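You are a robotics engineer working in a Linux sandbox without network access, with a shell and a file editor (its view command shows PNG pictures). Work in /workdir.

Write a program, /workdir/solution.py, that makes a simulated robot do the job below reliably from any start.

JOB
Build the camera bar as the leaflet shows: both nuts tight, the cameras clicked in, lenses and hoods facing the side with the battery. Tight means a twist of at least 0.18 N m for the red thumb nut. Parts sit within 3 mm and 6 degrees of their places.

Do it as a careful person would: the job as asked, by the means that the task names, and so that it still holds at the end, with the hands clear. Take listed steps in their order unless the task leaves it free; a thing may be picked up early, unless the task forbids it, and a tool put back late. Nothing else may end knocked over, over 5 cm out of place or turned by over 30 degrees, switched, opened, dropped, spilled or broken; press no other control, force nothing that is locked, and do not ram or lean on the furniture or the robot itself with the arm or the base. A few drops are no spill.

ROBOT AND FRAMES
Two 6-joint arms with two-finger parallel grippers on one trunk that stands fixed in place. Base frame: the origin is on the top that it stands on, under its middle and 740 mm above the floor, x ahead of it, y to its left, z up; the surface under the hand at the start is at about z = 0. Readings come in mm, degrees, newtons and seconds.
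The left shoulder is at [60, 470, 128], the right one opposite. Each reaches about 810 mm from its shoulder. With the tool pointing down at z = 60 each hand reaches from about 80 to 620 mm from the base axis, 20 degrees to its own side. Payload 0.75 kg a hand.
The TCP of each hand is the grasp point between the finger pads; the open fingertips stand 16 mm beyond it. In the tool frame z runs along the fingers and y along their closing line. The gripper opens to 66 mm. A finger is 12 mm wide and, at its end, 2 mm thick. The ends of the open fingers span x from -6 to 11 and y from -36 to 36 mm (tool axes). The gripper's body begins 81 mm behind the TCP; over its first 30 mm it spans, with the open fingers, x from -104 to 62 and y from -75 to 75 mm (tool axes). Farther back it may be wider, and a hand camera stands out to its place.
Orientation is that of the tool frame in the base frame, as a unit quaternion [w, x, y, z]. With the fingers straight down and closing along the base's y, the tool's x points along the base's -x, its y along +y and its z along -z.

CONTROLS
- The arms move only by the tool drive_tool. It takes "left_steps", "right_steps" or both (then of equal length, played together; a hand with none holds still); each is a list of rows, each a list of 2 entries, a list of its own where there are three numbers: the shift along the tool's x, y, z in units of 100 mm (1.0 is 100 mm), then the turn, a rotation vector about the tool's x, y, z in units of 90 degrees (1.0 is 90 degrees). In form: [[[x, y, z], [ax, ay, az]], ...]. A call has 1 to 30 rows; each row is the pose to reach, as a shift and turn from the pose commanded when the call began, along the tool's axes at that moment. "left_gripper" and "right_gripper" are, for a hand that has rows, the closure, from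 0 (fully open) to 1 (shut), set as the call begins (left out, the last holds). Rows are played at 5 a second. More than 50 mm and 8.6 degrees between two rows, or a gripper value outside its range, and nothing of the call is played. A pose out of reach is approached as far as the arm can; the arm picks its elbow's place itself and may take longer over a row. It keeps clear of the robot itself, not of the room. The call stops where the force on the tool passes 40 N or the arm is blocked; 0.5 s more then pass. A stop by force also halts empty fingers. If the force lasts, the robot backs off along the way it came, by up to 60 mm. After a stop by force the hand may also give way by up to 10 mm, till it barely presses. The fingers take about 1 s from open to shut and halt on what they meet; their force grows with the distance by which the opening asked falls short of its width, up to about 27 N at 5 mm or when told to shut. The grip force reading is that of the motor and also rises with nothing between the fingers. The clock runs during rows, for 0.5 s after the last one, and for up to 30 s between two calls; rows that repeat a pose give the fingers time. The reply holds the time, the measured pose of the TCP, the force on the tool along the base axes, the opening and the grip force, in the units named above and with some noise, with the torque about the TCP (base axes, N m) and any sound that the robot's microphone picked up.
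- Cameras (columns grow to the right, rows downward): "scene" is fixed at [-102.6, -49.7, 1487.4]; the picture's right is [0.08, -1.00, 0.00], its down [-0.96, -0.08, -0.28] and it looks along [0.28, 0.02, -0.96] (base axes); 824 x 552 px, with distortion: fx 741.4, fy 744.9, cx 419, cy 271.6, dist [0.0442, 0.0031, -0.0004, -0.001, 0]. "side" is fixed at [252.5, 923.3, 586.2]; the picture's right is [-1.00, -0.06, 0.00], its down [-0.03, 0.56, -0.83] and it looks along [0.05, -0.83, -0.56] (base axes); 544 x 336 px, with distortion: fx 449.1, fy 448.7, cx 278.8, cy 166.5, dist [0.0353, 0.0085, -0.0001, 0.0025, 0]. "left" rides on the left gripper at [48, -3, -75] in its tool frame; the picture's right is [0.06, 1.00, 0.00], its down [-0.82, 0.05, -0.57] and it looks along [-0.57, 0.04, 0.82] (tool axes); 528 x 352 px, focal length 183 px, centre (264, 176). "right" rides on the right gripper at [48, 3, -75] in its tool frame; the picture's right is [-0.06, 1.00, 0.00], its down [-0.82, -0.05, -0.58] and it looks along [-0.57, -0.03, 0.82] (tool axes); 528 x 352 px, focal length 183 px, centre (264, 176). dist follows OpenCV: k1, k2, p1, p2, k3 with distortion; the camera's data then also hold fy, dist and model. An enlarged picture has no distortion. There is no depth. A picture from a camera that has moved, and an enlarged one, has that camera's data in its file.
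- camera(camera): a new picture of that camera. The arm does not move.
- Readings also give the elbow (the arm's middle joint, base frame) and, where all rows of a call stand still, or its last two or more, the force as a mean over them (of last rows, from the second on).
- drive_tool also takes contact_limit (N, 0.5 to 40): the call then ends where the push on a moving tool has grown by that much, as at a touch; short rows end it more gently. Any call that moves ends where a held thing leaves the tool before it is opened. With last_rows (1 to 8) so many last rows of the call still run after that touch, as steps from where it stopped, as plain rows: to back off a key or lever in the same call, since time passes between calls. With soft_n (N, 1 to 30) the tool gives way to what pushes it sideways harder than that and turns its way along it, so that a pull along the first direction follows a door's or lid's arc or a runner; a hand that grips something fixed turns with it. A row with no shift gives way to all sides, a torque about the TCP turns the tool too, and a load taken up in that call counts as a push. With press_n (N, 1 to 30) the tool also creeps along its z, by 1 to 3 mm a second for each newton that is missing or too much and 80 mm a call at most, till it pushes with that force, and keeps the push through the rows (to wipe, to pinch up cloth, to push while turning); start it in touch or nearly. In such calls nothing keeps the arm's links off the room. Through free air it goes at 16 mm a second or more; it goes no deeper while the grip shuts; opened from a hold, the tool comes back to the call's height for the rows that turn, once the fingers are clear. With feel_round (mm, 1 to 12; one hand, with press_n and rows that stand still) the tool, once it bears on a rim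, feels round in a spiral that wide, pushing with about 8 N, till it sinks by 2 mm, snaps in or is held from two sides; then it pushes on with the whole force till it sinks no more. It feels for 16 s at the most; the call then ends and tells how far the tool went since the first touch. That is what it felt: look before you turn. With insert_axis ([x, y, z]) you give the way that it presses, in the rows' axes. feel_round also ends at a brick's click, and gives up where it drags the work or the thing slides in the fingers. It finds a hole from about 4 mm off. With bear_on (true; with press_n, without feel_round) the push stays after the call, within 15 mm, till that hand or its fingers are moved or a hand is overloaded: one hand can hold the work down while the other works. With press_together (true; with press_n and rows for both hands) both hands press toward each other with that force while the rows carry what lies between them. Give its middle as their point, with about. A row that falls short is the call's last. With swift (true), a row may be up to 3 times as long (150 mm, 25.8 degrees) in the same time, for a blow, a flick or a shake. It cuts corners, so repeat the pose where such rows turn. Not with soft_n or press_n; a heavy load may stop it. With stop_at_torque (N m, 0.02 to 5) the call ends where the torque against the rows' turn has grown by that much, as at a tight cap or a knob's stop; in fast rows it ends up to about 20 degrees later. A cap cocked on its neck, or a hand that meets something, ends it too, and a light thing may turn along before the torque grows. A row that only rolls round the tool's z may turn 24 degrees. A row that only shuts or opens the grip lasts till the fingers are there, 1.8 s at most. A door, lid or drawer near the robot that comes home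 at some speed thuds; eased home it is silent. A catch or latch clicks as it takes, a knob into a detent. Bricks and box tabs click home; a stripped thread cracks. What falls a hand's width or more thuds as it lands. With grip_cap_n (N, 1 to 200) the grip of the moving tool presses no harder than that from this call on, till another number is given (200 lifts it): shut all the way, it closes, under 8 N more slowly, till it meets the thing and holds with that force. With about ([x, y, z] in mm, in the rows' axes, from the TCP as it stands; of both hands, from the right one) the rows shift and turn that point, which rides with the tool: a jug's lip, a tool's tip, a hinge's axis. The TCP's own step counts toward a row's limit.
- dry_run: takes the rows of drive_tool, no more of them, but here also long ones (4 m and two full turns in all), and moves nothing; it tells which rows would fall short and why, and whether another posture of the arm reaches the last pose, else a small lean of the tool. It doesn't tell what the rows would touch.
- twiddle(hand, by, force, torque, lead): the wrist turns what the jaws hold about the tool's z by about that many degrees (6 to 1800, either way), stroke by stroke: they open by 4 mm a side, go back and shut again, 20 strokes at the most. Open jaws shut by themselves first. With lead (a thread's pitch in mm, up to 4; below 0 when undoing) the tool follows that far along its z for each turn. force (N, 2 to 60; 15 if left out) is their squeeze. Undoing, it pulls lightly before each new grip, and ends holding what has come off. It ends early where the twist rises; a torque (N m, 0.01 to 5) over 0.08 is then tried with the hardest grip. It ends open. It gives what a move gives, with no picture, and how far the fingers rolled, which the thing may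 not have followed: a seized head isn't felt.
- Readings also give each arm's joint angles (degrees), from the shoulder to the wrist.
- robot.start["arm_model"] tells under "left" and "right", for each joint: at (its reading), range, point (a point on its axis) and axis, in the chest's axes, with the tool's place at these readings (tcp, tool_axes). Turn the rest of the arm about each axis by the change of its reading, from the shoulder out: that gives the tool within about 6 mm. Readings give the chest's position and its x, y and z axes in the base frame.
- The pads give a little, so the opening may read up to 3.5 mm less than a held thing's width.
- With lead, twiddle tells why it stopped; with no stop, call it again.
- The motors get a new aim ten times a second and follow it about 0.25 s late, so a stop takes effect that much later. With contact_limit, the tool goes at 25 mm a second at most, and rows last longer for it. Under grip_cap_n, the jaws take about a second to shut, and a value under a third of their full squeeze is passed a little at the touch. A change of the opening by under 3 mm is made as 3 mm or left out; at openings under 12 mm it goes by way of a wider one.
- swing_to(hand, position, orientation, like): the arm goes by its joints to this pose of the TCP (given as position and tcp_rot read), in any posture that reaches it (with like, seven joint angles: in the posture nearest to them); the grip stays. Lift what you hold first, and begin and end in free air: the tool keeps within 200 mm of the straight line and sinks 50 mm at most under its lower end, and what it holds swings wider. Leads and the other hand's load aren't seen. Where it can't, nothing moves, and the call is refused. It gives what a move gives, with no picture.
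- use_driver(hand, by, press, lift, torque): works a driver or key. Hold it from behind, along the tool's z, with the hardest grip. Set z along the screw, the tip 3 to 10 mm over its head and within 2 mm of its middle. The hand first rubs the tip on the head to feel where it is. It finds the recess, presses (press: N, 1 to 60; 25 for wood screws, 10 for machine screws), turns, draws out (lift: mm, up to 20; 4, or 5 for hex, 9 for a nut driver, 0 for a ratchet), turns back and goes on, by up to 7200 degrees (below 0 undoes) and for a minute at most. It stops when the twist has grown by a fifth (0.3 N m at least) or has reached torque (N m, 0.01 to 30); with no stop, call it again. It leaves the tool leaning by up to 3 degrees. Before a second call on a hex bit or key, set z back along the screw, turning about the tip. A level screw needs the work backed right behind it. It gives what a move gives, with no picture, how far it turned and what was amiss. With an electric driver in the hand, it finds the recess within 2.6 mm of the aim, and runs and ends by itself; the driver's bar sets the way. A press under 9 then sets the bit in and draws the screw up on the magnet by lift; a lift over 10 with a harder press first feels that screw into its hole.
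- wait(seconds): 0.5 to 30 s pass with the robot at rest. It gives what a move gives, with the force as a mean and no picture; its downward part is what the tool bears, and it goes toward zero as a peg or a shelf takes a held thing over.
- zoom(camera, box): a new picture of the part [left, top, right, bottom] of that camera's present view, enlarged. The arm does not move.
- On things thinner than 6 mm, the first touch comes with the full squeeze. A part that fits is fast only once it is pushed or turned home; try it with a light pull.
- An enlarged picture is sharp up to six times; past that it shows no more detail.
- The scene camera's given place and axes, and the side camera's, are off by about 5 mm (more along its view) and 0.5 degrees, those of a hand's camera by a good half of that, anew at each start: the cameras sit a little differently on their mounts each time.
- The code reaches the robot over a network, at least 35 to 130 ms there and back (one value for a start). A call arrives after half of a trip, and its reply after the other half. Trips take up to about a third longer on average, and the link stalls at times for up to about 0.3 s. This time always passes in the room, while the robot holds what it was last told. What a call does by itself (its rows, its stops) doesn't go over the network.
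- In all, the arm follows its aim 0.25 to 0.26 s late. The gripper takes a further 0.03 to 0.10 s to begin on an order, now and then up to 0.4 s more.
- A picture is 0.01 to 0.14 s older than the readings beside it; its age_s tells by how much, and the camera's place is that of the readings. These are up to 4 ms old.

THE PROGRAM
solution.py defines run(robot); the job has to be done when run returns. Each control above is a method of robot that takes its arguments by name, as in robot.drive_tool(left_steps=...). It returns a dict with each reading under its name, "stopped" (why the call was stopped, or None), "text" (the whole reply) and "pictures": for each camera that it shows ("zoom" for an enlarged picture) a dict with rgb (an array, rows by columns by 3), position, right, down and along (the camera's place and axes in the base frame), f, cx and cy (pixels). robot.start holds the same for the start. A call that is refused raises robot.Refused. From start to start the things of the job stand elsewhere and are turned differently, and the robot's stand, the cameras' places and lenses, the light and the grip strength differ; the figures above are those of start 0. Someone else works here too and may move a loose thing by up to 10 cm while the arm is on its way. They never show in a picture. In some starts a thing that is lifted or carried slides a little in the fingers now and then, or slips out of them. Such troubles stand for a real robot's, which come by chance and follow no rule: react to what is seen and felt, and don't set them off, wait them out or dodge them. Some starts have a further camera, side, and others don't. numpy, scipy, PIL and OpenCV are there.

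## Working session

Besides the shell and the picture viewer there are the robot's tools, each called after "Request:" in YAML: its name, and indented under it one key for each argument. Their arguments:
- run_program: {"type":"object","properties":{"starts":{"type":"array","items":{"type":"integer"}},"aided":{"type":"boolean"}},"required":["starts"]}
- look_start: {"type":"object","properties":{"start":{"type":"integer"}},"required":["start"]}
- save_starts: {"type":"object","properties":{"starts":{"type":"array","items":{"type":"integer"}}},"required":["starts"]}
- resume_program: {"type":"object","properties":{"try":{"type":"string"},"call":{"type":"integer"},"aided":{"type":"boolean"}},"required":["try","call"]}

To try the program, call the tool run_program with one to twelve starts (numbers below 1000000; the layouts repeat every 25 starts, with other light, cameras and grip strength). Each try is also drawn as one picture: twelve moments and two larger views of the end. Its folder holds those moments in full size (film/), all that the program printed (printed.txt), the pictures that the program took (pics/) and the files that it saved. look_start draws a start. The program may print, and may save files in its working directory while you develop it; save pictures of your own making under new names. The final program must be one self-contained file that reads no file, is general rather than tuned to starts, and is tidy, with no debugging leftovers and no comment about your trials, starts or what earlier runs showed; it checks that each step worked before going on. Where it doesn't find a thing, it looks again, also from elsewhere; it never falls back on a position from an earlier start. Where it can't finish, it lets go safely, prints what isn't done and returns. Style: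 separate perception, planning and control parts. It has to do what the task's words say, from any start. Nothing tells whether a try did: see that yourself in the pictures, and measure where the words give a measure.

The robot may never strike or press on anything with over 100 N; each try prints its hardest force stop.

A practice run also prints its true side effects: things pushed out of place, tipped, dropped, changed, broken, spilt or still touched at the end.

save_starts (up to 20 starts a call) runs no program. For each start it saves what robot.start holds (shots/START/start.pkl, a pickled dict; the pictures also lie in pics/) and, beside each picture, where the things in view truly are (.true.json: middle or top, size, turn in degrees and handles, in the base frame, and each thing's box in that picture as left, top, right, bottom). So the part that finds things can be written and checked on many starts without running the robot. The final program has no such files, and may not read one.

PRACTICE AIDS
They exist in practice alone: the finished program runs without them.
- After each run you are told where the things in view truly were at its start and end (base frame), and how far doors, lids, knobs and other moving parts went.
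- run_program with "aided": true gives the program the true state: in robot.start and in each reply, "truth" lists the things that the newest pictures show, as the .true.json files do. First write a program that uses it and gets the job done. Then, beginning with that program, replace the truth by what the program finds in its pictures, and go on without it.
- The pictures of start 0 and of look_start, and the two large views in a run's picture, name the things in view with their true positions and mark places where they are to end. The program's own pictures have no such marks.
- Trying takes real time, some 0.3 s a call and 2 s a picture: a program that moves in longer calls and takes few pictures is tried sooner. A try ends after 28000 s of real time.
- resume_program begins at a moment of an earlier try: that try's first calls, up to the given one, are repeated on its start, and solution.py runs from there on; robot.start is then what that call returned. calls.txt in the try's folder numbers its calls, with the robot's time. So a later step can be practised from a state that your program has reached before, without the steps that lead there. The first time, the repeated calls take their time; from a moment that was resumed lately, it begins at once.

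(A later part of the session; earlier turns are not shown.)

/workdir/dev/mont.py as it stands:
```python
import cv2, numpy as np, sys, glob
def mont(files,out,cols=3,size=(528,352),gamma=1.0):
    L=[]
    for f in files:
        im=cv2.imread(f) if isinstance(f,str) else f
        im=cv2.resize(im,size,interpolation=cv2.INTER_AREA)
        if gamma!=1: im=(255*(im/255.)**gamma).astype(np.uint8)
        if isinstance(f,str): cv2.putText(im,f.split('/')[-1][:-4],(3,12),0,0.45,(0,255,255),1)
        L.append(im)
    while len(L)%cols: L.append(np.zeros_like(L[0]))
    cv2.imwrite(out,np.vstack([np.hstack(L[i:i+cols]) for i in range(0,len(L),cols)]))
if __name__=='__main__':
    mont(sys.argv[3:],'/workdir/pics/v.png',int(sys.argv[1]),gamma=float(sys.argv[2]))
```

```bash
cd /workdir && cat src/g_planner.py
```

```text
# ======================================================================================
# PLANNING: ways through the room
# ======================================================================================

class Router:
    """Plans one arm's ways among fixed boxes, with the boxes that ride on its tool."""

    def __init__(self, kinematics, in_hand, obstacles):
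        self.kinematics, self.in_hand = kinematics, in_hand
        self.obstacles, self.base = obstacles, kinematics.base()

    def clearance(self, joints, enough=30.0):
        body = self.kinematics.body(joints, self.in_hand)
        return np.minimum(body.clearance(self.obstacles, enough), self.own_room(joints, enough))

    def own_room(self, joints, enough):
        """How far the hand keeps from the base of its own arm."""
        return self.in_hand.at(self.kinematics.forward(joints)).clearance(self.base, enough)

    @staticmethod
    def stride(a, b):
        """About how far the hand's farthest corner moves between joint angles, in mm."""
        return np.linalg.norm((a - b) * (9, 9, 7, 4, 4, 2), axis=-1)

    def route(self, start, goal, trail=()):
        """Joint angles from the start to the goal, with straight stretches between them, or None.

        trail holds joint angles by which the arm has come, and which may lead it out again.
        """
        for clear in (24.0, 13.0, 6.0):
            way = self._route(start, goal, trail, clear)
            if way is not None:
                return way
        return None

    def _route(self, start, goal, trail, clear):
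        """A way that keeps so many mm clear; near its two ends it may be as tight as they are."""
        ends = np.array([start, goal])
        tools, tight = self.kinematics.forward(ends), self.clearance(ends)

        def free(a, b):
            joints = np.linspace(a, b, int(self.stride(a, b) / 14) + 2)
            away = np.linalg.norm(self.kinematics.forward(joints)[:, None, :3, 3] - tools[:, :3, 3], axis=-1)
            needed = np.minimum((np.minimum(tight, clear) - 1.5 + 0.25 * np.maximum(away - 45, 0)).min(axis=1), clear)
            return (self.clearance(joints) >= needed).all()

        if free(start, goal):
            return ends
        random = np.random.default_rng(0)
        exits = [shift(*far * way) @ tool for tool in tools for far in (45, 85, 145) for way in
                 (Z, -tool[:3, 2], *(turn(2, yaw_of(tool) + angle)[:3, 0] + 0.05 * Z for angle in range(0, 360, 45)))]
        lifted = [end - (0, up, bend, 0, -0.5 * (up + bend), 0)
                  for end in ends for up in (8, 18, 32, 46) for bend in (-15, 0, 20)]
        swung = [end + (waist, 0, 0, 0, 0, 0) for end in ends for waist in (-60, -30, 30, 60)]
        nodes = np.vstack([self.kinematics.solve(np.array(exits)), lifted, swung, *trail])
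        least = min(tight.min() - 1.5, clear)
        for spread in (0, 20) if clear < 10 else (0,):
            stray = nodes[random.integers(len(nodes), size=3 * spread)] + random.normal(0, spread, (3 * spread, 6))
            nodes = np.vstack([nodes, stray])
            nodes = nodes[(self.kinematics.room(nodes) > -2) & (self.clearance(nodes) > least)]
            way = self._search(np.vstack([ends, nodes]), least, free)
            if way is not None:
                return way
        return None

    def _search(self, nodes, least, free):
        """The shortest way from the first node to the second whose stretches prove free.

        While none does, ever more points of all long stretches are tried at once for the least clearance.
        """
        lengths, proven = self.stride(nodes[:, None], nodes) + 60.0, set()
        for attempt in range(200):
            share = {6: 0.5, 12: 0.27, 18: 0.73, 40: 0.13, 50: 0.87}.get(attempt)
            if share:
                a, b = np.nonzero(np.triu(lengths > 250))
                hit = self.clearance(nodes[a] + share * (nodes[b] - nodes[a]), least + 1) < least
                lengths[a[hit], b[hit]] = lengths[b[hit], a[hit]] = 0.0
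            before = dijkstra(lengths, indices=1, return_predecessors=True)[1]
            if before[0] < 0:
                return None
            way = [0]
            while way[-1] != 1:
                way.append(before[way[-1]])
            for a, b in sorted(set(zip(way, way[1:])) - proven, key=lambda pair: lengths[pair]):
                if not free(nodes[a], nodes[b]):
                    lengths[a, b] = lengths[b, a] = 0.0
                    break
                proven.add((a, b))
            else:
                return nodes[way]
        return None


# ======================================================================================
# PLANNING: grasps, and where to set a part down to grasp it anew
# ======================================================================================

PINCH = 9.0 * Z

# For each kind: the axis along which the fingers close, its width there, and the points to pinch, best first.
GRIPS = {
    UPRIGHT: [(1, 20.0, [(0, 0, 78), (0, 0, 58)])],
    RAIL: [(1, 36.0, [(0, 0, 9.5), (0, 0, 11), (0, 0, 12.5), (0, 0, 13.5)])],
    NUT: [(1, 25.5, [(0, 0, 10), (0, 0, 12), (0, 0, 5)])],
    CRADLE: [(1, 34.8, [(0, 0, 11), (0, 0, 14), (0, 0, 7), (14, 0, 11)]),
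             (0, 58.8, [(0, 0, 13), (0, 0, 10), (0, 0, 7)])],
    CAMERA: [(0, 52.0, [(0, 0, 42), (0, 0, 31), (0, 0, 20)]), (1, 28.0, [(0, 0, 44), (0, 0, 31), (0, 0, 18)])],
    HOOD: [(0, 58.8, [(0, 4, 15), (0, 4, 11)])],
    BATTERY: [(1, 28.0, [(x, 0, 50) for x in (5, 0, 10, 15, 20)] + [(0, 0, 32), (0, 0, 14)])],
    RECORDER: [(1, 50.0, [(0, 0, 20)] + [(x, 0, 22.5) for x in (0, 12, 6, 18)] + [(0, 0, 8)])],
}
AWKWARD_GRIPS = {CAMERA: [(2, 62.0, [(0, 0, 31)])], HOOD: [(1, 49.5, [(0, 0, 19)])], BATTERY: [(2, 64.0, [(0, 0, 32)])]}


class Grasp:
    """A pose of the tool in a part's frame, with the part's width between the fingers."""

    def __init__(self, pose, width, cost=0.0):
        self.pose, self.width, self.cost = pose, width, cost
        self.opening = min(width + 9.0, 66.0)


def grasps_of(kind, awkward):
    """The grasps all round a kind; the awkward ones, across it or by the fingertips, are for tight spots."""
    angles = [a + b for a in (0, 90, 180, 270) for b in (0, 5, 10, 15, 22, 30, 38, 45, 52, 60, 68, 75, 80, 85)]
    grasps = []
    for order, (axis, width, points) in enumerate(GRIPS[kind] + awkward * AWKWARD_GRIPS.get(kind, [])):
        across, cost = (turn(2, 90), np.eye(4), turn(0, 90))[axis], 0.4 * order if order < len(GRIPS[kind]) else 3.0
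        for (rank, point), angle, flip in itertools.product(enumerate(points), angles, (0, 180)):
            pose = shift(*point) @ across @ turn(1, angle) @ turn(2, flip) @ shift(*-PINCH)
            for back in (0, 5, 10) if awkward else (0,):
                if not back or (np.abs(apply(pose, (0, 0, 11 - back)) - kind.middle) < kind.size / 2).all():
                    grasps.append(Grasp(pose @ shift(z=-back), width, cost + 0.25 * rank + 0.4 * back))
    return grasps


class Transfer:
    """One carry: the hand takes the part, seen as lying at start, with a grasp and sets it down at end."""

    def __init__(self, hand, grasp, start, end, last, cost):
        self.hand, self.grasp, self.start, self.end, self.last, self.cost = hand, grasp, start, end, last, cost


class Station:
    """A pose at which a part is taken or set down, with the cost of each hand and grasp there.

    rise is how far the part is lifted there, back how far the open hand draws back, tilt how far it may lean,
    and gate a shift by which the lifted part comes in. With skew, the fingers may come askew by so many degrees,
    and turn the part as they shut.
    """

    RISE, CLEAR = 34.0, 34.0

    def __init__(self, planner, pose, rise=RISE, back=42.0, tilt=62.0, weight=1.0, gate=np.eye(4), skew=0.0):
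        self.planner, self.rise, self.back, self.gate, self.checked = planner, rise, back, gate, False
        kind = planner.kind
        skews = [kind.about_middle(turn(axis, side * skew)) for axis in range(3) for side in (-1, 1) if skew]
        self.poses = np.array([pose @ change @ same for change in [np.eye(4), *skews] for same in kind.symmetries])
        self.tools = self.poses[:, None] @ planner.poses
        self.costs = np.full((len(HANDS),) + self.tools.shape[:2], np.inf)
        lean = np.degrees(np.arccos(np.clip(-self.tools[..., 2, 2], -1, 1)))
        askew = np.abs(self.tools[..., :3, 1] @ pose[:3, :3]).max(axis=-1) < 0.999
        usable = (lean <= tilt) & (np.abs(self.tools[..., 2, 1]) < 0.6)
        usable[len(kind.symmetries):] &= askew[len(kind.symmetries):]
        tools = self.tools[usable]
        lever = np.linalg.norm((apply(pose, kind.middle) - tools[:, :3, 3] - tools[:, :3, :3] @ PINCH)[:, :2], axis=1)
        cost = weight * (lean[usable] / 35) ** 2 + lever / 25 + 4.0 * askew[usable] * bool(skew)
        for index, hand in enumerate(HANDS):
            kinematics = planner.world.kinematics[hand]
            joints = kinematics.solve(self.key_poses(tools))
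            room, stretch = kinematics.room(joints), np.maximum(33 - joints[..., 2].min(axis=0), 0)
            strain = np.maximum(1 - room[0] / 22, 0) ** 2 * 1.5 + (stretch / 6) ** 2
            self.costs[index][usable] = np.where(room.min(axis=0) > 1.5, cost + strain, np.inf)
            self.costs[index] += 1.2 * sum(np.maximum(1 - self.distances(tool) / 36, 0)
                                           for used, tool in planner.world.shunned if used == hand) ** 2

    def distances(self, tool):
        """How far each grasp's tool is from a pose, a degree counting for about as much as a mm."""
        return np.linalg.norm((self.tools - tool)[..., :3, :] * (50, 50, 50, 1), axis=(-2, -1))

    def key_poses(self, tools):
        keys = [tools, tools @ shift(z=-self.back), shift(z=self.rise) @ tools]
        return np.array(keys + [self.gate @ key for key in keys[1:] if self.gate[:3, 3].any()])

    def check(self, obstacles, least=1.0):
        """Rules out the grasps with which the robot's boxes come nearer than least to an obstacle or the parked arm.

        Those that leave the fingers little room get dearer, and so do those near the base, which the robot may refuse.
        """
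        self.checked, planner = True, self.planner
        part, play = planner.kind.boxes.at(self.poses[0]), 0.9 if planner.daring else 1.9
        for (index, hand), opening in itertools.product(enumerate(HANDS), set(planner.openings)):
            which = np.isfinite(self.costs[index]) & (planner.openings == opening)
            if not which.any():
                continue
            tools, fingers = self.tools[which], gripper_boxes(opening)
            router = Router(planner.world.kinematics[hand], fingers, Boxes.join(obstacles, planner.parked[hand]))
            keys = self.key_poses(tools)
            between = np.concatenate([keys, [tools @ shift(z=-self.back / 2), shift(z=self.rise / 2) @ tools]])
            joints = router.kinematics.solve(between)
            free = (router.clearance(joints).min(axis=0) > least) & (fingers.at(tools).clearance(part) > play)
            roomy = fingers.grown(np.array([4, 4, -1])).at(tools).clearance(obstacles[1:])
            cramped = np.clip(-roomy / 4, 0, 1) + (4 - router.own_room(joints[:3], 40.0).min(axis=0) / 10) ** 2
            self.costs[index][which] += np.where(free, cramped, np.inf)

    def favour(self, hand, tool):
        """Makes all grasps dearer but those of this hand with the tool near this pose."""
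        self.costs += 1.5
        self.costs[HANDS.index(hand)] -= np.clip(1.5 - self.distances(tool) / 12, 0, 1.5)

    @property
    def best(self):
        """The cost of each hand and grasp with the best of the part's symmetries."""
        return self.costs.min(axis=1).ravel()


class GraspPlanner:
    """Finds the cheapest chain of carries that brings a part to a step's place.

    held is the hand and grasp that have it now. The first carry only sets the part aside if its step is not yet due,
    or if it is held and still not plain which way round it is. daring is 1 to allow awkward grasps and little
    room, and 2 to allow skew fingers too.
    """

    REGRASP = 3.0

    def __init__(self, world, thing, step, parked, held=None, daring=0):
        self.world, self.thing, self.kind, self.step = world, thing, thing.kind, step
        self.parked, self.held, self.daring, self.unsure = parked, held, daring, len(thing.options) > 1
        self.early = step is not world.next_step or bool(held) and self.unsure
        self.grasps = ([held[1]] if held else []) + grasps_of(thing.kind, daring > 0)
        self.poses = np.array([grasp.pose for grasp in self.grasps])
        self.openings = np.array([grasp.opening for grasp in self.grasps])
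        self.own = np.tile([grasp.cost for grasp in self.grasps], len(HANDS))
        self.future = Boxes.join(world.obstacles(thing), *world.boxes_before(step))

    def hemmed_in(self):
        """Whether the room and the grown build will leave hardly any grasp, even with all loose parts gone."""
        start, world = Station(self, self.thing.pose), self.world
        start.check(Boxes.join(world.obstacles(*world.loose(*PARTS)), *world.boxes_before(self.step)))
        return np.isfinite(start.costs).sum() < 6

    def plan(self, near=None):
        """The first carry of the best chain, or None; near is a hand and a pose that it had better keep."""
        if self.held:
            start, first = None, np.full(len(self.own), np.inf)
            first[HANDS.index(self.held[0]) * len(self.grasps)] = 0.0
        else:
            start = Station(self, self.thing.pose, skew=13.0 * (self.daring > 1 and self.kind is not NUT))
            start.check(self.world.obstacles(self.thing))
            if near:
                start.favour(*near)
            first = start.best
            if self.unsure:
                covers_spots = np.abs(self.poses[:, :3, 1] @ self.kind.spots[0, 1]) > 0.7
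                first += 6.0 * np.tile(covers_spots, len(HANDS))
        if not np.isfinite(first).any():
            return None
        step = self.step
        goal = Station(self, self.world.place_of(step) @ step.entry, step.depth + 10, Station.CLEAR, step.lean, 2.0,
                       self.world.gate_of(step))
        goal.check(self.future, -1.0 if self.daring else 1.0)
        direct = None if self.early else self.chain(start, first, goal, [])
        return direct if direct and direct.cost <= 5 else self.chain(start, first, goal, self.free_stations())

    def chain(self, start, first, goal, stations):
        """The first carry of the best chain by way of up to three stations, which are checked only as they are used."""
        fresh = np.tile(np.where((np.arange(len(self.grasps)) == 0) & bool(self.held), np.inf, 0.0), len(HANDS))
        while True:
            values, chain = goal.best + self.own, []
            costs = np.array([station.best for station in stations]).reshape(-1, len(values))
            for level in range(3 if stations else 0):
                onward = costs + values + fresh
                via = costs + onward.min(axis=1, keepdims=True) + self.REGRASP + self.own
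                if self.early and level == 2:
                    values = np.full(len(values), np.inf)
                chain.insert(0, (via.min(axis=0) < values, via.argmin(axis=0), onward.argmin(axis=1)))
                values = np.minimum(values, via.min(axis=0))
            choice = int(np.argmin(first + values))
            if not np.isfinite(first[choice] + values[choice]):
                return None
            used, link = [], choice
            for better, station, onward in chain:
                if better[link]:
                    used.append(stations[station[link]])
                    link = onward[station[link]]
            if all(station.checked for station in used):
                break
            next(station for station in used if not station.checked).check(self.future)
        hand, grasp = divmod(choice, len(self.grasps))
        start, end = (s and s.poses[s.costs[hand, :, grasp].argmin()] for s in (start, (used + [goal])[0]))
        return Transfer(HANDS[hand], self.grasps[grasp], start, end, not used, first[choice] + values[choice])

    def free_stations(self):
        """Stations at free spots of the table and the trays, for the ways in which the part stands well."""
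        kind, world = self.kind, self.world
        fixed = Boxes.join(world.obstacles(self.thing)[1:], *(arm.base() for arm in world.kinematics.values()))
        spots = world.spots(20)
        on_pocket = world.foot.pose @ shift(-25, -30, 28)
        stations = [Station(self, on_pocket)] if kind is RAIL and kind.boxes.at(on_pocket).clearance(fixed) > -1 else []
        overturns = [alike for alike in kind.lookalikes if alike[2, 2] < 0]
        for rest, overturn in itertools.product(kind.rests.values(), [np.eye(4)] + overturns):
            if self.worth_resting(rest @ overturn):
                for yaw in range(0, 360 // len(kind.symmetries), 30):
                    poses = spots @ turn(2, yaw) @ rest @ overturn
                    room = kind.boxes.at(poses).clearance(fixed.above(TRAY_FLOOR + 1), 60.0)
                    stations += [Station(self, poses[k]) for k in self.spread_out(spots, room)]
        return stations

    def worth_resting(self, lying):
        """Whether to set the part down in this way: upright or as it lies, or any way while it is far from upright."""
        up = self.thing.pose[2, :3]
        return (lying[2, 2] > 0.9 or lying[2, :3] @ up > 0.9 or up[2] < (0.3 if self.daring else -0.3)
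                or self.kind is CAMERA and lying[2, 1] > 0.9)

    @staticmethod
    def spread_out(spots, room):
        """The roomiest spots near some points between and before the arms."""
        chosen = set()
        for point in ((200, 0), (170, -130), (170, 130), (330, -200), (330, 200), (380, -370), (380, 370)):
            merit = np.where(room > 14, room - 0.25 * np.linalg.norm(spots[:, :2, 3] - point, axis=1), -np.inf)
            if np.isfinite(merit.max()):
                chosen.add(int(merit.argmax()))
        return chosen
```

```bash
cd /workdir && cat src/n_skills.py
```

```text
# ======================================================================================
# CONTROL: taking, carrying and fitting parts
# ======================================================================================

class Handler:
    """Brings a part into a hand in such a way that it can be built in.

    intent is the hand and pose last made for, and fumbles counts the mishaps since the last part was taken.
    """

    def __init__(self, world, mover, scout):
        self.world, self.mover, self.scout, self.arms = world, mover, scout, mover.arms
        self.intent, self.fumbles = None, 0

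    def holder(self, thing):
        return next((arm for arm in self.arms.values() if arm.thing is thing), None)

    def plan(self, step, thing, near=None):
        """The next carry of a thing, with no more daring than it takes, or None."""
        arm, parked, transfer = self.holder(thing), self.mover.parked_bodies(), None
        for daring in range(2 if arm else 3):
            planner = GraspPlanner(self.world, thing, step, parked, arm and (arm.hand, arm.grasp), daring)
            transfer = min(filter(None, (transfer, planner.plan(near))), key=lambda plan: plan.cost, default=None)
            if transfer and transfer.cost < 13:
                break
        log("  plan", thing.kind.name, thing.middle, describe(transfer))  # DEV
        if arm and not transfer:
            self.unload(arm)
            raise Mishap(f"the {thing.kind.name} could not be used as it was held")
        return transfer

    def clear_way(self, step):
        """Sets aside the parts of later steps that a hand still holds, or that would be hemmed in by then."""
        later = [thing for thing in self.world.loose(*PARTS) if thing.kind is not step.kind]
        parked = self.mover.parked_bodies()
        for thing in sorted(later, key=lambda thing: not self.holder(thing)):
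            vetted, thing.vetted, own = thing.vetted, True, self.world.last_step(thing.kind)
            if self.holder(thing) or not vetted and GraspPlanner(self.world, thing, own, parked).hemmed_in():
                self.set_aside(thing)

    def set_aside(self, thing):
        """Moves a part of a later step to a free spot, if that can be done; tells whether it has."""
        step = self.world.last_step(thing.kind)
        transfer = self.plan(step, thing)
        if transfer and transfer.start is not None:
            transfer = self.approach(step, thing, transfer)
            if self.pick(self.arms[transfer.hand], thing, transfer):
                transfer = self.plan(step, thing)
        if transfer:
            self.set_down(self.arms[transfer.hand], transfer.end)
        return bool(transfer)

    def choose(self, step):
        """The part to be built in next, with its first carry: one that is held or badly seated, or else the easiest."""
        things, place = self.world.loose(step.kind), apply(self.world.place_of(step), step.kind.middle)
        things = ([thing for thing in things if self.holder(thing)]
                  or [thing for thing in things if np.linalg.norm(thing.middle - place) < 35] or things)
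        plans = [(thing, self.plan(step, thing)) for thing in things]
        if not any(transfer for _, transfer in plans):
            plans = [(thing, self.plan(step, thing)) for thing in things if self.scout.visit(thing)]
        if any(transfer for _, transfer in plans):
            return min((plan for plan in plans if plan[1]), key=lambda plan: plan[1].cost)
        points = [place] + [thing.middle for thing in things]
        neighbours = [(np.linalg.norm(other.middle - point), other) for point in points
                      for other in self.world.loose(*PARTS) if other.kind is not step.kind]
        for distance, other in sorted(neighbours, key=lambda entry: entry[0]):
            if distance < 150 and self.set_aside(other):
                break
        raise Mishap(f"no {step.kind.name} can be taken as things lie")

    def fetch(self, step):
        """Tells the arm that holds a part for the step, and the pose at which it can let the part go."""
        thing, transfer = self.choose(step)
        for _ in range(8):
            slid = transfer.start is None
            if not slid:
                transfer = self.approach(step, thing, transfer)
                slid = self.pick(self.arms[transfer.hand], thing, transfer)
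            arm, unsure = self.arms[transfer.hand], len(thing.options) > 1
            if unsure:
                self.scout.show(arm)
            if unsure or slid:
                transfer = self.plan(step, thing)
            if transfer.last:
                return arm, transfer.end
            self.set_down(arm, transfer.end)
            transfer = self.plan(step, thing)
            if transfer is None:
                break
        raise Mishap(f"the {thing.kind.name} cannot be turned as it is needed")

    def approach(self, step, thing, transfer):
        """Takes the open hand over a thing and plans anew with what its camera shows, till the plan stands."""
        for _ in range(5):
            arm, tool = self.arms[transfer.hand], transfer.start @ transfer.grasp.pose
            self.intent = arm.hand, tool
            self.mover.park(self.mover.other(arm))
            router = self.mover.router(arm, transfer.grasp.opening)
            line = arm.kinematics.solve(np.array([tool @ shift(z=-back) for back in (42, 56, 70, 84)]))
            free = np.cumprod(np.r_[True, ((arm.kinematics.room(line) > 1) & (router.clearance(line) > 6))[1:]])
            if not self.mover.go(arm, line[free.sum() - 1], transfer.grasp.opening):
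                raise Mishap(f"there is no way to the {thing.kind.name}")
            self.scout.inspect(arm, thing)
            transfer = self.plan(step, thing, self.intent)
            if transfer is None:
                break
            if transfer.hand == arm.hand and is_near(tool, transfer.start @ transfer.grasp.pose, 12, 12):
                return transfer
        raise Mishap(f"the {thing.kind.name} cannot be taken as it lies")

    def pick(self, arm, thing, transfer):
        """Takes and lifts a thing; tells whether it sits in the hand in a way that calls for a new plan."""
        grasp, thing.pose = transfer.grasp, thing.kind.alike(thing.pose, transfer.start)
        skew = inverse(thing.pose) @ transfer.start
        self.move(arm, transfer.start @ grasp.pose @ shift(z=-42), pace=20, opening=grasp.opening)
        before = thing.pose
        self.scout.inspect(arm, thing)
        if gap_between(before, thing.pose)[1] > 45:
            raise Mishap(f"the {thing.kind.name} is not as it was")
        tool = thing.pose @ skew @ grasp.pose
        self.move(arm, tool @ shift(z=-30), tool @ shift(z=-1))
        arm.settle(tool, PINCH, 1.3, 1.0, 2)
        if gap_between(tool, arm.pose)[0] > 7:
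            raise Mishap(f"the hand does not get to the {thing.kind.name}")
        width = arm.grip(0.0)
        log("  grip", width, grasp.width, twist_between(tool, arm.pose))  # DEV
        if not -4.5 < width - grasp.width < 2.5:
            raise Mishap(f"the fingers did not shut on the {thing.kind.name}")
        arm.thing, arm.grasp, self.fumbles = thing, Grasp(inverse(thing.pose @ skew) @ arm.pose, grasp.width), 0
        arm.grasp.pose[:3, 3] -= arm.grasp.pose[:3, 1] * (arm.grasp.pose[:3, 1] @ (arm.grasp.pose - grasp.pose)[:3, 3])
        self.move(arm, shift(z=Station.RISE) @ arm.pose, pace=9)
        self.check_grip(arm)
        self.scout.check_held(arm)
        over_end = arm.kinematics.solve(shift(z=Station.RISE) @ transfer.end @ arm.grasp.pose)
        return not is_near(grasp.pose, arm.grasp.pose, 3, 5) or arm.kinematics.room(over_end) < 0

    @staticmethod
    def check_grip(arm):
        if not arm.holds:
            raise Mishap(f"the {arm.thing.kind.name} has slipped out of the hand")

    @staticmethod
    def move(arm, *targets, **options):
        stopped = arm.line(*targets, **options)
        if stopped:
            raise Mishap(f"the {arm.hand} hand was stopped ({stopped})")

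    def carry(self, arm, pose, rise):
        """Takes the held thing to so many mm over a pose."""
        self.intent = arm.hand, pose @ arm.grasp.pose
        if not self.mover.go(arm, arm.kinematics.solve(shift(z=rise) @ pose @ arm.grasp.pose)):
            raise Mishap(f"there is no way for the {arm.thing.kind.name}")
        self.check_grip(arm)

    def set_down(self, arm, pose):
        thing = arm.thing
        self.carry(arm, pose, Station.RISE)
        pose = pose @ self.scout.check_held(arm)
        tool = pose @ arm.grasp.pose
        self.move(arm, shift(z=6) @ tool)
        self.move(arm, shift(z=-1.5) @ tool, pace=5)
        thing.level = apply(pose, thing.kind.middle)[2] - thing.kind.height(pose) / 2
        self.let_go(arm)
        self.draw_back(arm, 42, 56, 70)
        self.scout.inspect(arm, thing)

    def unload(self, arm):
        """Puts down what a hand holds, however it sits there; it has to be found anew."""
        thing = arm.thing
        tool = unloading(self.mover.router(arm), thing.kind.boxes.at(inverse(arm.grasp.pose)), self.world.spots(40))
        if tool is None:
            raise Mishap(f"there is no room to put the {thing.kind.name} down")
        self.carry(arm, tool @ inverse(arm.grasp.pose), 40)
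        arm.line(tool, pace=6, free=False, contact_limit=15)
        self.let_go(arm)
        self.world.lose(thing)
        self.draw_back(arm, 56)

    @staticmethod
    def let_go(arm):
        arm.thing.pose = arm.pose @ inverse(arm.grasp.pose)
        opening, arm.thing, arm.grasp = arm.grasp.opening, None, None
        arm.grip(opening)

    def draw_back(self, arm, *distances):
        """Takes the open hand back along its fingers, by the first of some distances at which it is clear."""
        targets = np.array([arm.pose @ shift(z=-distance) for distance in distances])
        joints = arm.kinematics.solve(targets)
        clearances = self.mover.router(arm).clearance(joints, 9.0)
        target = targets[np.where(arm.kinematics.room(joints) > 0, clearances, -99).argmax()]
        for _ in range(3):
            arm.sync()
            self.move(arm, target)
            log("  drawn back", targets.tolist().index(target.tolist()), twist_between(target, arm.pose))  # DEV
            if gap_between(target, arm.pose)[0] < 9:
                return
            arm.synced = False
        raise Mishap(f"the {arm.hand} hand does not come back")

    def back_off(self, arm):
        """After a mishap, takes a hand clear of what it has met; it keeps what it still holds, and nothing else."""
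        arm.synced = False
        if arm.thing:
            arm.grip(0.0)
            if arm.holds:
                arm.thing.pose = arm.pose @ inverse(arm.grasp.pose)
            else:
                self.world.lose(arm.thing)
                self.let_go(arm)
        elif arm.value("finger_force") > 5:
            arm.grip(arm.opening + 10)
        if arm.pose[2, 3] < 320:
            arm.unstretch()
            ways = [shift(z=36) @ arm.pose, arm.pose @ shift(z=-40)][::1 if arm.thing else -1]
            ways.append(arm.kinematics.forward(arm.joints + (0, -4, 0, 0, 4, 0)))
            joints = arm.kinematics.solve(np.array(ways))
            router = self.mover.router(arm)
            least = min(router.clearance(arm.joints), 3.0) - 1
            good = (arm.kinematics.room(joints) > -2) & (router.clearance(joints) > least)
            if good.any():
                arm.sync()
                arm.line(ways[good.argmax()], pace=9)

    def recover(self):
        """Takes the hands clear after a mishap; a part is put down after its second one, to be taken anew."""
        if self.intent:
            self.world.shunned.append(self.intent)
        self.fumbles += 1
        for arm in self.arms.values():
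            self.back_off(arm)
        for arm in self.arms.values():
            if arm.thing and self.fumbles % 2 == 0:
                self.unload(arm)


class Fitter:
    """Puts a held part in its place, and makes it fast there."""

    PITCH, TIGHT, TIGHT_ENOUGH = 1.0, 0.34, 0.27

    def __init__(self, world, scout, handler):
        self.world, self.scout, self.handler, self.mover = world, scout, handler, handler.mover

    def fit(self, arm, step, end):
        thing, clicks = arm.thing, arm.link.clicks
        self.handler.carry(arm, self.world.gate_of(step) @ end, step.depth + 10)
        checkpoint("over " + step.kind.name, (arm, step))  # DEV
        if step.gate:
            self.pass_gate(arm, step)
        self.insert(arm, step)
        if step.kind is CAMERA and arm.link.clicks == clicks:
            arm.press(16, 24, 30, 30)
        clicked = step.kind is CAMERA and arm.link.clicks > clicks
        held, grasp = arm.pose, arm.grasp
        self.handler.let_go(arm)
        if clicked:
            thing.pose, step.thing, step.fast = self.world.place_of(step), thing, True
        self.lay_flat(arm, step.kind, held)
        if step.gate:
            self.handler.draw_back(arm, Station.CLEAR)
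            self.handler.move(arm, self.world.gate_of(step) @ arm.pose, pace=6)
        else:
            self.handler.draw_back(arm, Station.CLEAR, 48, 62)
        if not clicked and not self.check_seat(arm, step, thing):
            self.take_back(arm, step, thing, grasp)
            raise Mishap(f"the {step.kind.name} does not sit right")

    def pass_gate(self, arm, step):
        """Lines the hand up in front of the place, and takes it in slowly."""
        for _ in range(2):
            tool = shift(z=step.depth + 8) @ self.scout.take_aim(arm, step)
            arm.settle(self.world.gate_of(step) @ tool, -80 * Z)
        log("  gate", self.mover.router(arm).clearance(arm.kinematics.solve(np.array([tool, shift(z=-20) @ tool]))))  # DEV
        self.handler.move(arm, tool, pace=6)

    def lay_flat(self, arm, kind, held):
        """Nudges a part that was tipped forward in the hand at the pose held, so that it sinks into its pocket."""
        along, back = self.world.foot.pose[:3, :2].T
        if kind is RECORDER:
            self.handler.move(arm, shift(*-7 * back) @ held, held, pace=4, free=False)
        if kind is BATTERY:
            swung = nudged(held @ shift(z=-85), np.r_[0, 0, 0, 7.5 * along]) @ shift(z=85)
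            self.handler.move(arm, swung, pace=4, free=False)
            arm.grip(58.0)

    def check_seat(self, arm, step, thing):
        """Takes a part that has been let go for built in, if it sits as it should; tells whether it does."""
        off = self.scout.find_at_place(arm, step, thing)
        aside, above = 2.2 if step.kind is HOOD else 3.5, 8.0 if step.kind is NUT else 4.5
        if np.hypot(*off[:2]) > aside or off[2] > step.proud + above or (np.abs(off[3:]) > 5.5).any():
            return False
        play = np.clip(off * (1, 1, 0, 0, 0, 1), -1.5, 1.5)
        thing.pose = thing.kind.alike(self.world.place_of(step), thing.pose) @ nudged(shift(z=step.proud), play)
        step.thing, step.fast = thing, not step.proud
        return True

    def take_back(self, arm, step, thing, grasp):
        """Grips a part as before if it hangs on its pocket's wall, where the bar leaves room for no other grasp."""
        entry = thing.kind.alike(self.world.place_of(step) @ step.entry, thing.pose)
        if step.kind in (RECORDER, BATTERY) and is_near(entry, thing.pose, 12, 14):
            tool = shift(*thing.middle - apply(entry, thing.kind.middle)) @ entry @ grasp.pose
            self.handler.move(arm, tool @ shift(z=-Station.CLEAR), tool, pace=6)
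            arm.thing, arm.grasp = thing, grasp
            arm.grip(0.0)

    def make_fast(self, step):
        if step.kind is NUT:
            self.tighten(step)
        else:
            self.click_in(step)
        step.thing.pose, step.fast = shift(z=-step.proud) @ step.thing.pose, True

    def lookout(self, arm, step, tool):
        """Where the hand stands to take aim: over the place, or with a nut so far back that the stud shows."""
        over = shift(z=step.depth + 10) @ tool
        back = shift(*-19 * unit(tool[:3, 0] * (1, 1, 0))) @ over
        joints = arm.kinematics.solve(back)
        free = step.kind is NUT and arm.kinematics.room(joints) > 1 and self.mover.router(arm).clearance(joints) > 2
        return back if free else over

    def line_up(self, arm, step):
        """Holds the part in line with its place; tells the tool's pose that seats it."""
        for _ in range(4):
            tool = self.scout.take_aim(arm, step)
            lookout, point = self.lookout(arm, step, tool), apply(inverse(arm.grasp.pose), (0, 0, 0))
            miss = np.hypot(*(apply(lookout, point) - apply(arm.pose, point))[:2])
            turned = gap_between(tool, arm.pose)[1]
            log("  line up", miss, turned)  # DEV
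            if miss < 2.5 and turned < 2:
                break
            self.handler.move(arm, lookout)
        return tool

    def enter(self, arm, step):
        """Lowers the part till it goes in; where it lands on a rim instead, it is lifted and tried a little aside.

        As that may shift what it lands on, it is aimed anew every few tries. Tells the tool's pose that seats it.
        """
        hole = HoleSearch()
        for _ in range(7):
            tool = self.line_up(arm, step)
            point = apply(inverse(arm.grasp.pose), (0, 0, 0))
            for _ in range(3):
                aim, landings = shift(*hole.aim) @ tool, []
                self.handler.move(arm, shift(z=step.depth + 5) @ aim, pace=7)
                arm.settle(shift(z=step.depth + 4.5) @ aim, point)
                for deep in (4, 7):
                    self.handler.move(arm, shift(z=step.depth - deep) @ aim, pace=4, free=False)
                    landed = apply(arm.pose, point) - apply(tool, point)
                    log("  landed", hole.aim, landed - step.depth * Z, arm.force)  # DEV
                    if landed[2] < step.depth - 3:
                        return shift(*landed[:2]) @ tool
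                    landings.append(landed[:2])
                hole.rule_out(landings)
            hole.fade()
            self.handler.move(arm, shift(z=step.depth + 10) @ tool, pace=7)
        raise Mishap(f"the {step.kind.name} does not go in")

    def insert(self, arm, step):
        """Lowers the part into its place, square with the foot; a cradle or hood that binds drops once it is let go."""
        seat = self.enter(arm, step) @ inverse(arm.grasp.pose)
        if step.snug:
            seat = self.world.place_of(step) @ shift(y=-step.snug) @ step.entry
            height = min(step.depth - 4, (arm.pose @ inverse(arm.grasp.pose) - seat)[2, 3] - 1)
            self.handler.move(arm, shift(z=height) @ seat @ arm.grasp.pose, pace=4, free=False)
        if step.kind in (CRADLE, CAMERA, HOOD):
            seat = frame(step.kind.alike(self.world.foot.pose @ step.place, seat)[:3, :3], seat[:3, 3])
        above = {NUT: 4, BATTERY: 0}.get(step.kind, -4)
        self.handler.move(arm, shift(z=above) @ seat @ arm.grasp.pose, pace=5, free=False)
        if step.kind is not NUT and self.way_left(arm, step) > 4.5:
            arm.press(12)
            if self.way_left(arm, step) > (0.8 * step.depth if step.kind in (CRADLE, HOOD) else 4.5):
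                raise Mishap(f"the {step.kind.name} does not go down")

    def way_left(self, arm, step):
        """How far the held part is seen to be above where it is to be let go."""
        miss = twist_between(self.scout.take_aim(arm, step) @ inverse(arm.grasp.pose), arm.thing.pose)
        log("  down", miss, arm.force)  # DEV
        return miss[2] - step.proud

    def click_in(self, step):
        """Presses a camera home with the tips of the shut fingers."""
        camera = step.thing
        holds = [shift(z=CAMERA.size[2]) @ turn(2, yaw) @ turn(1, 180 + lean) @ shift(z=-16)
                 for lean in (0, 10, 20, 30, 38, 45, 52) for yaw in range(0, 360, 30)]
        tools = camera.pose @ np.array(holds)
        for arm in self.mover.nearest_first(camera.middle):
            router = Router(arm.kinematics, gripper_boxes(0.0), self.world.obstacles(camera))
            joints = arm.kinematics.solve(np.array([shift(z=40) @ tools, shift(z=-5) @ tools]))
            good = np.flatnonzero(((arm.kinematics.room(joints) > 4) & (router.clearance(joints) > 4)).all(axis=0))
            if len(good) and self.mover.go(arm, joints[0, good[0]], 40.0):
                self.scout.find_build(self.scout.site_views(arm, step))
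                clicks, tool = arm.link.clicks, camera.pose @ holds[good[0]]
                self.handler.move(arm, shift(z=15) @ tool, opening=0.0)
                self.handler.move(arm, tool, pace=5, free=False)
                arm.press(16, 24, 30, 30)
                self.handler.draw_back(arm, 30)
                if arm.link.clicks > clicks:
                    return
        raise Mishap("the camera does not click in")

    def plan_stroke(self, step, opening):
        """The arm that is to turn a nut, and the joint angles along its stroke."""
        place, plans = shift(*step.thing.pose[:2, 3], self.world.place_of(step)[2, 3]), []
        for arm in self.mover.nearest_first(place[:3, 3]):
            obstacles = Boxes.join(self.world.obstacles(step.thing), self.mover.parked_bodies()[arm.hand])
            plans.append((arm, nut_stroke(Router(arm.kinematics, gripper_boxes(opening), obstacles), place)))
        return max(plans, key=lambda plan: min(len(plan[1]), 24))

    def tighten(self, step):
        """Runs a nut down its stud, stroke by stroke, and pulls it tight; a leaning hand runs it with a lighter grip.

        A twist that comes long before the nut can be down is only taken for a bind, unless it comes again and again.
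        """
        opening = 36.0
        arm, stroke = self.plan_stroke(step, opening)
        log("  stroke", arm.hand, len(stroke), stroke[0] if len(stroke) else None)  # DEV
        if len(stroke) < 4 or not self.mover.go(
                arm, arm.kinematics.solve(arm.kinematics.forward(stroke[0]) @ shift(z=-30)), opening):
            raise Mishap("there is no way to the nut")
        before = self.world.place_of(step)
        self.scout.find_build(self.scout.site_views(arm, step))
        tools = shift(*(self.world.place_of(step) - before)[:3, 3]) @ arm.kinematics.forward(stroke)
        stroke, force = arm.kinematics.solve(tools), 200.0 if tilt_between(tools[0, :3, 2], -Z) < 5 else 13.0
        square = int(np.abs(stroke[:-3, 5] + 10).argmin())
        self.handler.move(arm, tools[0], pace=7)
        for _ in range(500 // len(stroke)):
            self.grip_nut(arm, stroke[0], force)
            snug = arm.follow([stroke[1:] - stroke[0] + arm.joints], 48.0, free=False, stop_at_torque=0.12)
            log("  turned", arm.value("width"), twist_between(tools[0] @ shift(*PINCH), arm.pose @ shift(*PINCH)), snug)  # DEV
            step.turns += (arm.joints[5] - stroke[0, 5]) / 360 + 0.3 * bool(snug)
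            self.wind_back(arm, stroke[square if snug else 0, 5], opening)
            if snug:
                self.grip_nut(arm, stroke[square])
                if self.pull_tight(arm) and step.turns > 0.8 * step.proud / self.PITCH:
                    arm.grip(opening)
                    self.handler.move(arm, arm.pose @ shift(z=-30))
                    return
                self.wind_back(arm, stroke[0, 5], opening)
        raise Mishap("the nut does not get tight")

    @staticmethod
    def grip_nut(arm, joints, force=200.0):
        arm.settle(arm.kinematics.forward(joints), PINCH, 1.0, 1.8, 3)
        arm.rest()
        if abs(arm.grip(0.0, force) - 24.5) > 4:
            raise Mishap("the fingers did not shut on the nut")

    @staticmethod
    def wind_back(arm, roll, opening):
        """Opens the fingers and rolls them back to an angle of the last joint."""
        arm.grip(opening)
        arm.sync()
        if arm.follow([np.r_[arm.joints[:5], roll]], 60.0):
            raise Mishap("the hand met something beside the nut")

    def pull_tight(self, arm):
        """Rolls the hand on in small steps, till the twist is ample or the fingers slip; tells if it was enough."""
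        twists = [0.0]
        while len(twists) < 17 and np.mean(twists[-2:]) < self.TIGHT:
            arm.play([arm.aim @ turn(2, 3)] * 3)
            twists.append(-arm.pose[:3, 2] @ arm.value("ft_torque"))
        log("  twists", np.array(twists))  # DEV
        return np.mean(twists[-2:]) > self.TIGHT or np.convolve(twists, np.ones(3) / 3).max() > self.TIGHT_ENOUGH
```

```bash
cd /workdir && cat src/z_job.py && ls runs/051_start107/dbg | tail -70 | tr '\n' ' '
```

```text
# ======================================================================================
# THE JOB
# ======================================================================================

class Job:
    """Works through the leaflet."""

    TRIES = 9

    def __init__(self, robot):
        self.link = Link(robot)
        calibration = Calibration(robot.start)
        self.world = World(calibration.kinematics)
        self.arms = {hand: Arm(hand, self.link, calibration) for hand in HANDS}
        self.mover = Mover(self.world, self.arms)
        self.scout = Scout(self.world, calibration, Eyes(self.link, calibration, self.arms), self.mover)
        self.handler = Handler(self.world, self.mover, self.scout)
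        self.fitter = Fitter(self.world, self.scout, self.handler)

    def build(self):
        self.persist(self.look_round)
        while self.world.next_step:
            self.persist(self.take_step)
            if not self.world.next_step:
                self.persist(lambda: self.scout.search(PARTS))

    def look_round(self):
        self.scout.calibrate()
        self.scout.search([TRAY] + PARTS)

    def take_step(self):
        step = self.world.next_step
        checkpoint(step.kind.name)  # DEV
        self.handler.clear_way(step)
        if step.thing is None:
            arm, end = self.handler.fetch(step)
            self.fitter.fit(arm, step, end)
        if not step.fast:
            self.fitter.make_fast(step)

    def persist(self, action):
        """Tries an action till it works, with the hands drawn back and a fresh look after each mishap."""
        for attempt in range(self.TRIES):
            try:
                if attempt:
                    self.recover()
                action()
                self.world.shunned.clear()
                return
            except (Mishap, ValueError) as mishap:
                print(f"Trying again: {mishap}.")
                log("MISHAP", mishap, _tb.format_exc() if isinstance(mishap, ValueError) else "")  # DEV
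        raise Failure("no try has worked")

    def recover(self):
        self.handler.recover()
        if self.world.surveyed:
            self.scout.search(PARTS)

    def give_up(self, reason):
        """Puts down what the hands hold, draws them clear and tells what is left to do."""
        left = [step.kind.name for step in self.world.steps if not step.fast]
        print(f"Stopped: {reason}. Not built in: {', '.join(left) or 'nothing'}.")
        log("NOT DONE", reason, _tb.format_exc()[-900:])  # DEV
        for arm in sorted(self.arms.values(), key=lambda arm: arm.thing is not None):
            with contextlib.suppress(Mishap):
                self.handler.back_off(arm)
                if arm.thing:
                    self.handler.unload(arm)
                self.mover.park(arm)


def run(robot):
    job = Job(robot)
    job = dev_begin(job)  # DEV
    try:
        job.build()
    except Exception as trouble:
        job.give_up(trouble)
0029_cal.jpg 0033_cal.jpg 0037_cal.jpg 0042_cal.jpg 0046_cal.jpg 0051_cal.jpg 0056_cal.jpg 0063_cal.jpg 0067_cal.jpg 0071_cal.jpg 0076_cal.jpg 0080_cal.jpg 0084_cal.jpg 0089_cal.jpg 0093_cal.jpg 0097_cal.jpg 0116_see.jpg 0119_see.jpg 0125_held.jpg 0129_held.jpg 0135_see.jpg 0139_see.jpg 0142_see.jpg 0149_held.jpg 0153_held.jpg 0159_see.jpg 0165_see.jpg 0168_see.jpg 0174_held.jpg 0178_aim.jpg 0181_aim.jpg 0191_aim.jpg 0195_seat.jpg 0199_see.jpg 0202_see.jpg 0208_held.jpg 0212_aim.jpg 0223_aim.jpg 0227_seat.jpg 0231_see.jpg 0234_see.jpg 0240_held.jpg 0265_see.jpg 0268_see.jpg 0293_see.jpg 0296_see.jpg 0320_see.jpg 0324_see.jpg 0328_see.jpg 0332_see.jpg 0336_see.jpg 0357_see.jpg 0360_see.jpg 0384_see.jpg 0388_see.jpg 0392_see.jpg 0396_see.jpg 0399_see.jpg 0423_see.jpg 0427_see.jpg 0431_see.jpg 0435_see.jpg 0439_see.jpg 0442_see.jpg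 0468_see.jpg 0472_see.jpg 0476_see.jpg 0479_see.jpg 0505_see.jpg 0508_see.jpg 
```

```bash
cd /workdir && grep -n "" runs/051_start107/log.txt | sed -n '/^[0-9]*: *22[0-9] /,/^[0-9]*: *300 /p' | cut -c1-170 | head -90; python3 dev/mont.py 2 2 runs/051_start107/dbg/0234_see.jpg runs/051_start107/dbg/0240_held.jpg runs/051_start107/dbg/0268_see.jpg runs/051_start107/dbg/0472_see.jpg
```

```text
185: 220   landed [0 0] [0.05 0.21 -5.82] [10.2 -14.6 1.4]
186: 223   held 0.77 46.25 [0.91 -0.13 0.05 0.11 0.78 0.01]
187: 223   build 0.82 252.35 [-0.09 0.02 -0.24 -0.12 0.06 0.1]
188: 223   down [0.37 0.55 -0.59 0.77 -0.09 -0.21] [7.7 -12.2 2.7]
189: 225   drawn back 1 [-0.11 0.45 -0.76 -0.18 0.03 0.18]
190: 227   build 0.82 296.78 [0.21 -0.03 0.61 0.08 -0.11 -0.05]
191: 227   seat 0.79 54.66 [0.19 -0.41 -1.19 0.17 -0.55 0.01]
192: 227 == checkpoint rail sim 360 s, real 492 s, cpu 63 s
193: 227   plan rail [447.34 334.04 14.58] left cost 1.1 last tilt 4/4 end [372 9 115] w 36
194: 227   travel left [-22 15 93 5 74 63] 3
195: 231   inspect rail 0.78 148.85 [-0.03 -0.4 0.23 -0.09 0.02 0.14]
196: 231    neighbour tray 0.70 68.82 [0.79 0.09 0.18 -0.17 -0.37 1.26]
197: 231   plan rail [447.31 333.66 14.73] left cost 0.8 last tilt 4/4 end [372 9 115] w 36
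198: 234   inspect rail 0.81 148.71 [0.18 0.33 0.29 -0.06 0.05 -0.04]
199: 234    neighbour tray 0.65 65.24 [-0.26 1.15 0.56 -0.02 0.2 -0.06]
200: 235    settle [-0.23 0.33 -1.23 -0.16 0.16 0.09]
201: 236    settle [0.31 -0.36 0.76 0.06 -0.21 0.19]
202: 237   grip 35.60 36.00 [-0.2 0.42 -0.99 -0.12 0.17 -0.1]
203: 240   held 0.86 146.50 [0.14 -0.57 -0.05 0.18 0.18 0.01]
204: 240   travel left [-55 43 34 -3 99 -145] 3
205: 242     ! drive_tool stopped in row 22 (left hand): the held thing left the tool; the commanded pose is now the measured one ['heard: thud']
206: 242 MISHAP the left arm was stopped on its way (stopped in row 22 (left hand): the held thing left the tool; the commanded pose is now the measured one) 
207: 246   travel left [-8 -5 35 0 30 0] 2
208: 260   review build 0.78 [-0.03 -0.65 -0.24 -0.07 0.1 -0.04]
209: 260   review cradle 1.04
210: 260   review hood 1.00
211: 260   review hood 1.00
212: 260   review cradle 1.05
213: 260   review nut 1.17
214: 260   review cradle 0.99
215: 260   review nut 1.06
216: 260   review recorder 1.02
217: 260   review camera 1.05
218: 260   review camera 1.02
219: 260   review hood 1.10
220: 260   review camera 1.01
221: 260   review battery 0.89
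222: 260   found rail 1.10 [431.77 161.65 14.3] [0 0 1]
223: 260 == checkpoint rail sim 398 s, real 538 s, cpu 75 s
224: 260   plan rail [431.77 161.65 14.3] left cost 2.8 last tilt 4/4 end [372 9 115] w 36
225: 260   travel left [-38 31 67 -3 86 143] 2
226: 265   inspect rail 0.84 136.05 [-0.5 0.98 0.33 0.04 0.13 0.11]
227: 265   reconsidered True 0.84 53.71 0.84 53.73 [-0 0 1]
228: 265   reconsidered False 0.84 53.71 0.84 53.77 [-0 0.01 1]
229: 265    colour [-0.03 0.06 -0.14]
230: 265    own edges 0.85 62.18
231: 265    neighbour nut 0.72 9.24 [-0.34 -0.24 0.01 -0 0 0]
232: 265    neighbour tray 0.65 80.57 [0.06 -1.87 -0.24 0.07 -0.06 0.47]
233: 265   plan rail [431.29 162.62 10.83] left cost 8.1 relay tilt 0/0 end [150 180 0] w 36
234: 268   inspect rail 0.85 148.59 [0.18 -0.08 0.3 -0.01 0.15 0.01]
235: 268    neighbour nut 0.19 10.98 [-1.19 0.33 -0 0 -0 0]
236: 268    neighbour tray 0.80 83.59 [3.43 1.25 0.05 0.01 -0.15 -1.72]
237: 269    settle [-0.74 -0.05 -1.64 0.18 -0.02 -0.19]
238: 270    settle [-0.72 -0.12 0.2 0.2 0.04 -0.04]
239: 271   grip 13.50 36.00 [-0 0.68 -1.67 -0.13 0.01 -0.19]
240: 271 MISHAP the fingers did not shut on the rail 
241: 274   travel left [-8 -5 35 0 30 0] 2
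242: 289   review build 0.79 [-0.02 -0.04 0.03 0.01 0.01 0.1]
243: 289   review cradle 1.05
244: 289   review hood 1.00
245: 289   review hood 1.00
246: 289   review cradle 1.05
247: 289   review nut 0.21
248: 289   review cradle 0.98
249: 289   review nut 1.07
250: 289   review recorder 1.02
251: 289   review camera 1.05
252: 289   review camera 1.03
253: 289   review hood 1.10
254: 289   review rail 1.11
255: 289   review camera 1.01
256: 289   review battery 0.88
257: 289   found nut 1.17 [503.33 117.49 12.27] [-0 0.1 1]
258: 289 == checkpoint rail sim 448 s, real 591 s, cpu 90 s
259: 289   plan rail [431.49 162.54 10.8] left cost 7.1 last tilt 13/4 end [372 9 115] w 36
260: 289   travel left [-47 33 66 12 88 -48] 2
261: 293   inspect rail 0.81 144.01 [-0.7 0.06 0.27 0.08 0.08 0.18]
262: 293    neighbour tray 0.69 66.22 [-2.44 -3.2 0.38 0.03 0.27 -0.64]
263: 293    neighbour nut 0.37 2.21 [-3.49 -0.71 -0.06 0 -0 -0.06]
264: 293   plan rail [430.81 162.58 10.77] left cost 7.1 last tilt 13/4 end [372 9 115] w 36
265: 296   inspect rail 0.82 147.45 [0.3 0.02 0.35 0.11 0.18 0.01]
266: 296    neighbour tray 0.74 47.18 [0.67 -1.11 0.07 -0.14 -0.02 0.42]
267: 296    neighbour nut 0.38 2.20 [2.49 -0.82 0.06 0 0 0.04]
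268: 297    settle [-0.12 0.51 -0.28 0.14 0.05 0.04]
269: 298   grip 26.40 36.00 [0.12 -0.42 -0.05 -0.21 -0.18 0.42]
270: 298 MISHAP the fingers did not shut on the rail 
271: 301   travel left [-8 -5 35 0 30 0] 2
272: 315   review build 0.78 [-0.03 -0.07 -0.05 -0.02 0 -0.03]
273: 315   review cradle 1.05
274: 315   review hood 1.00
```

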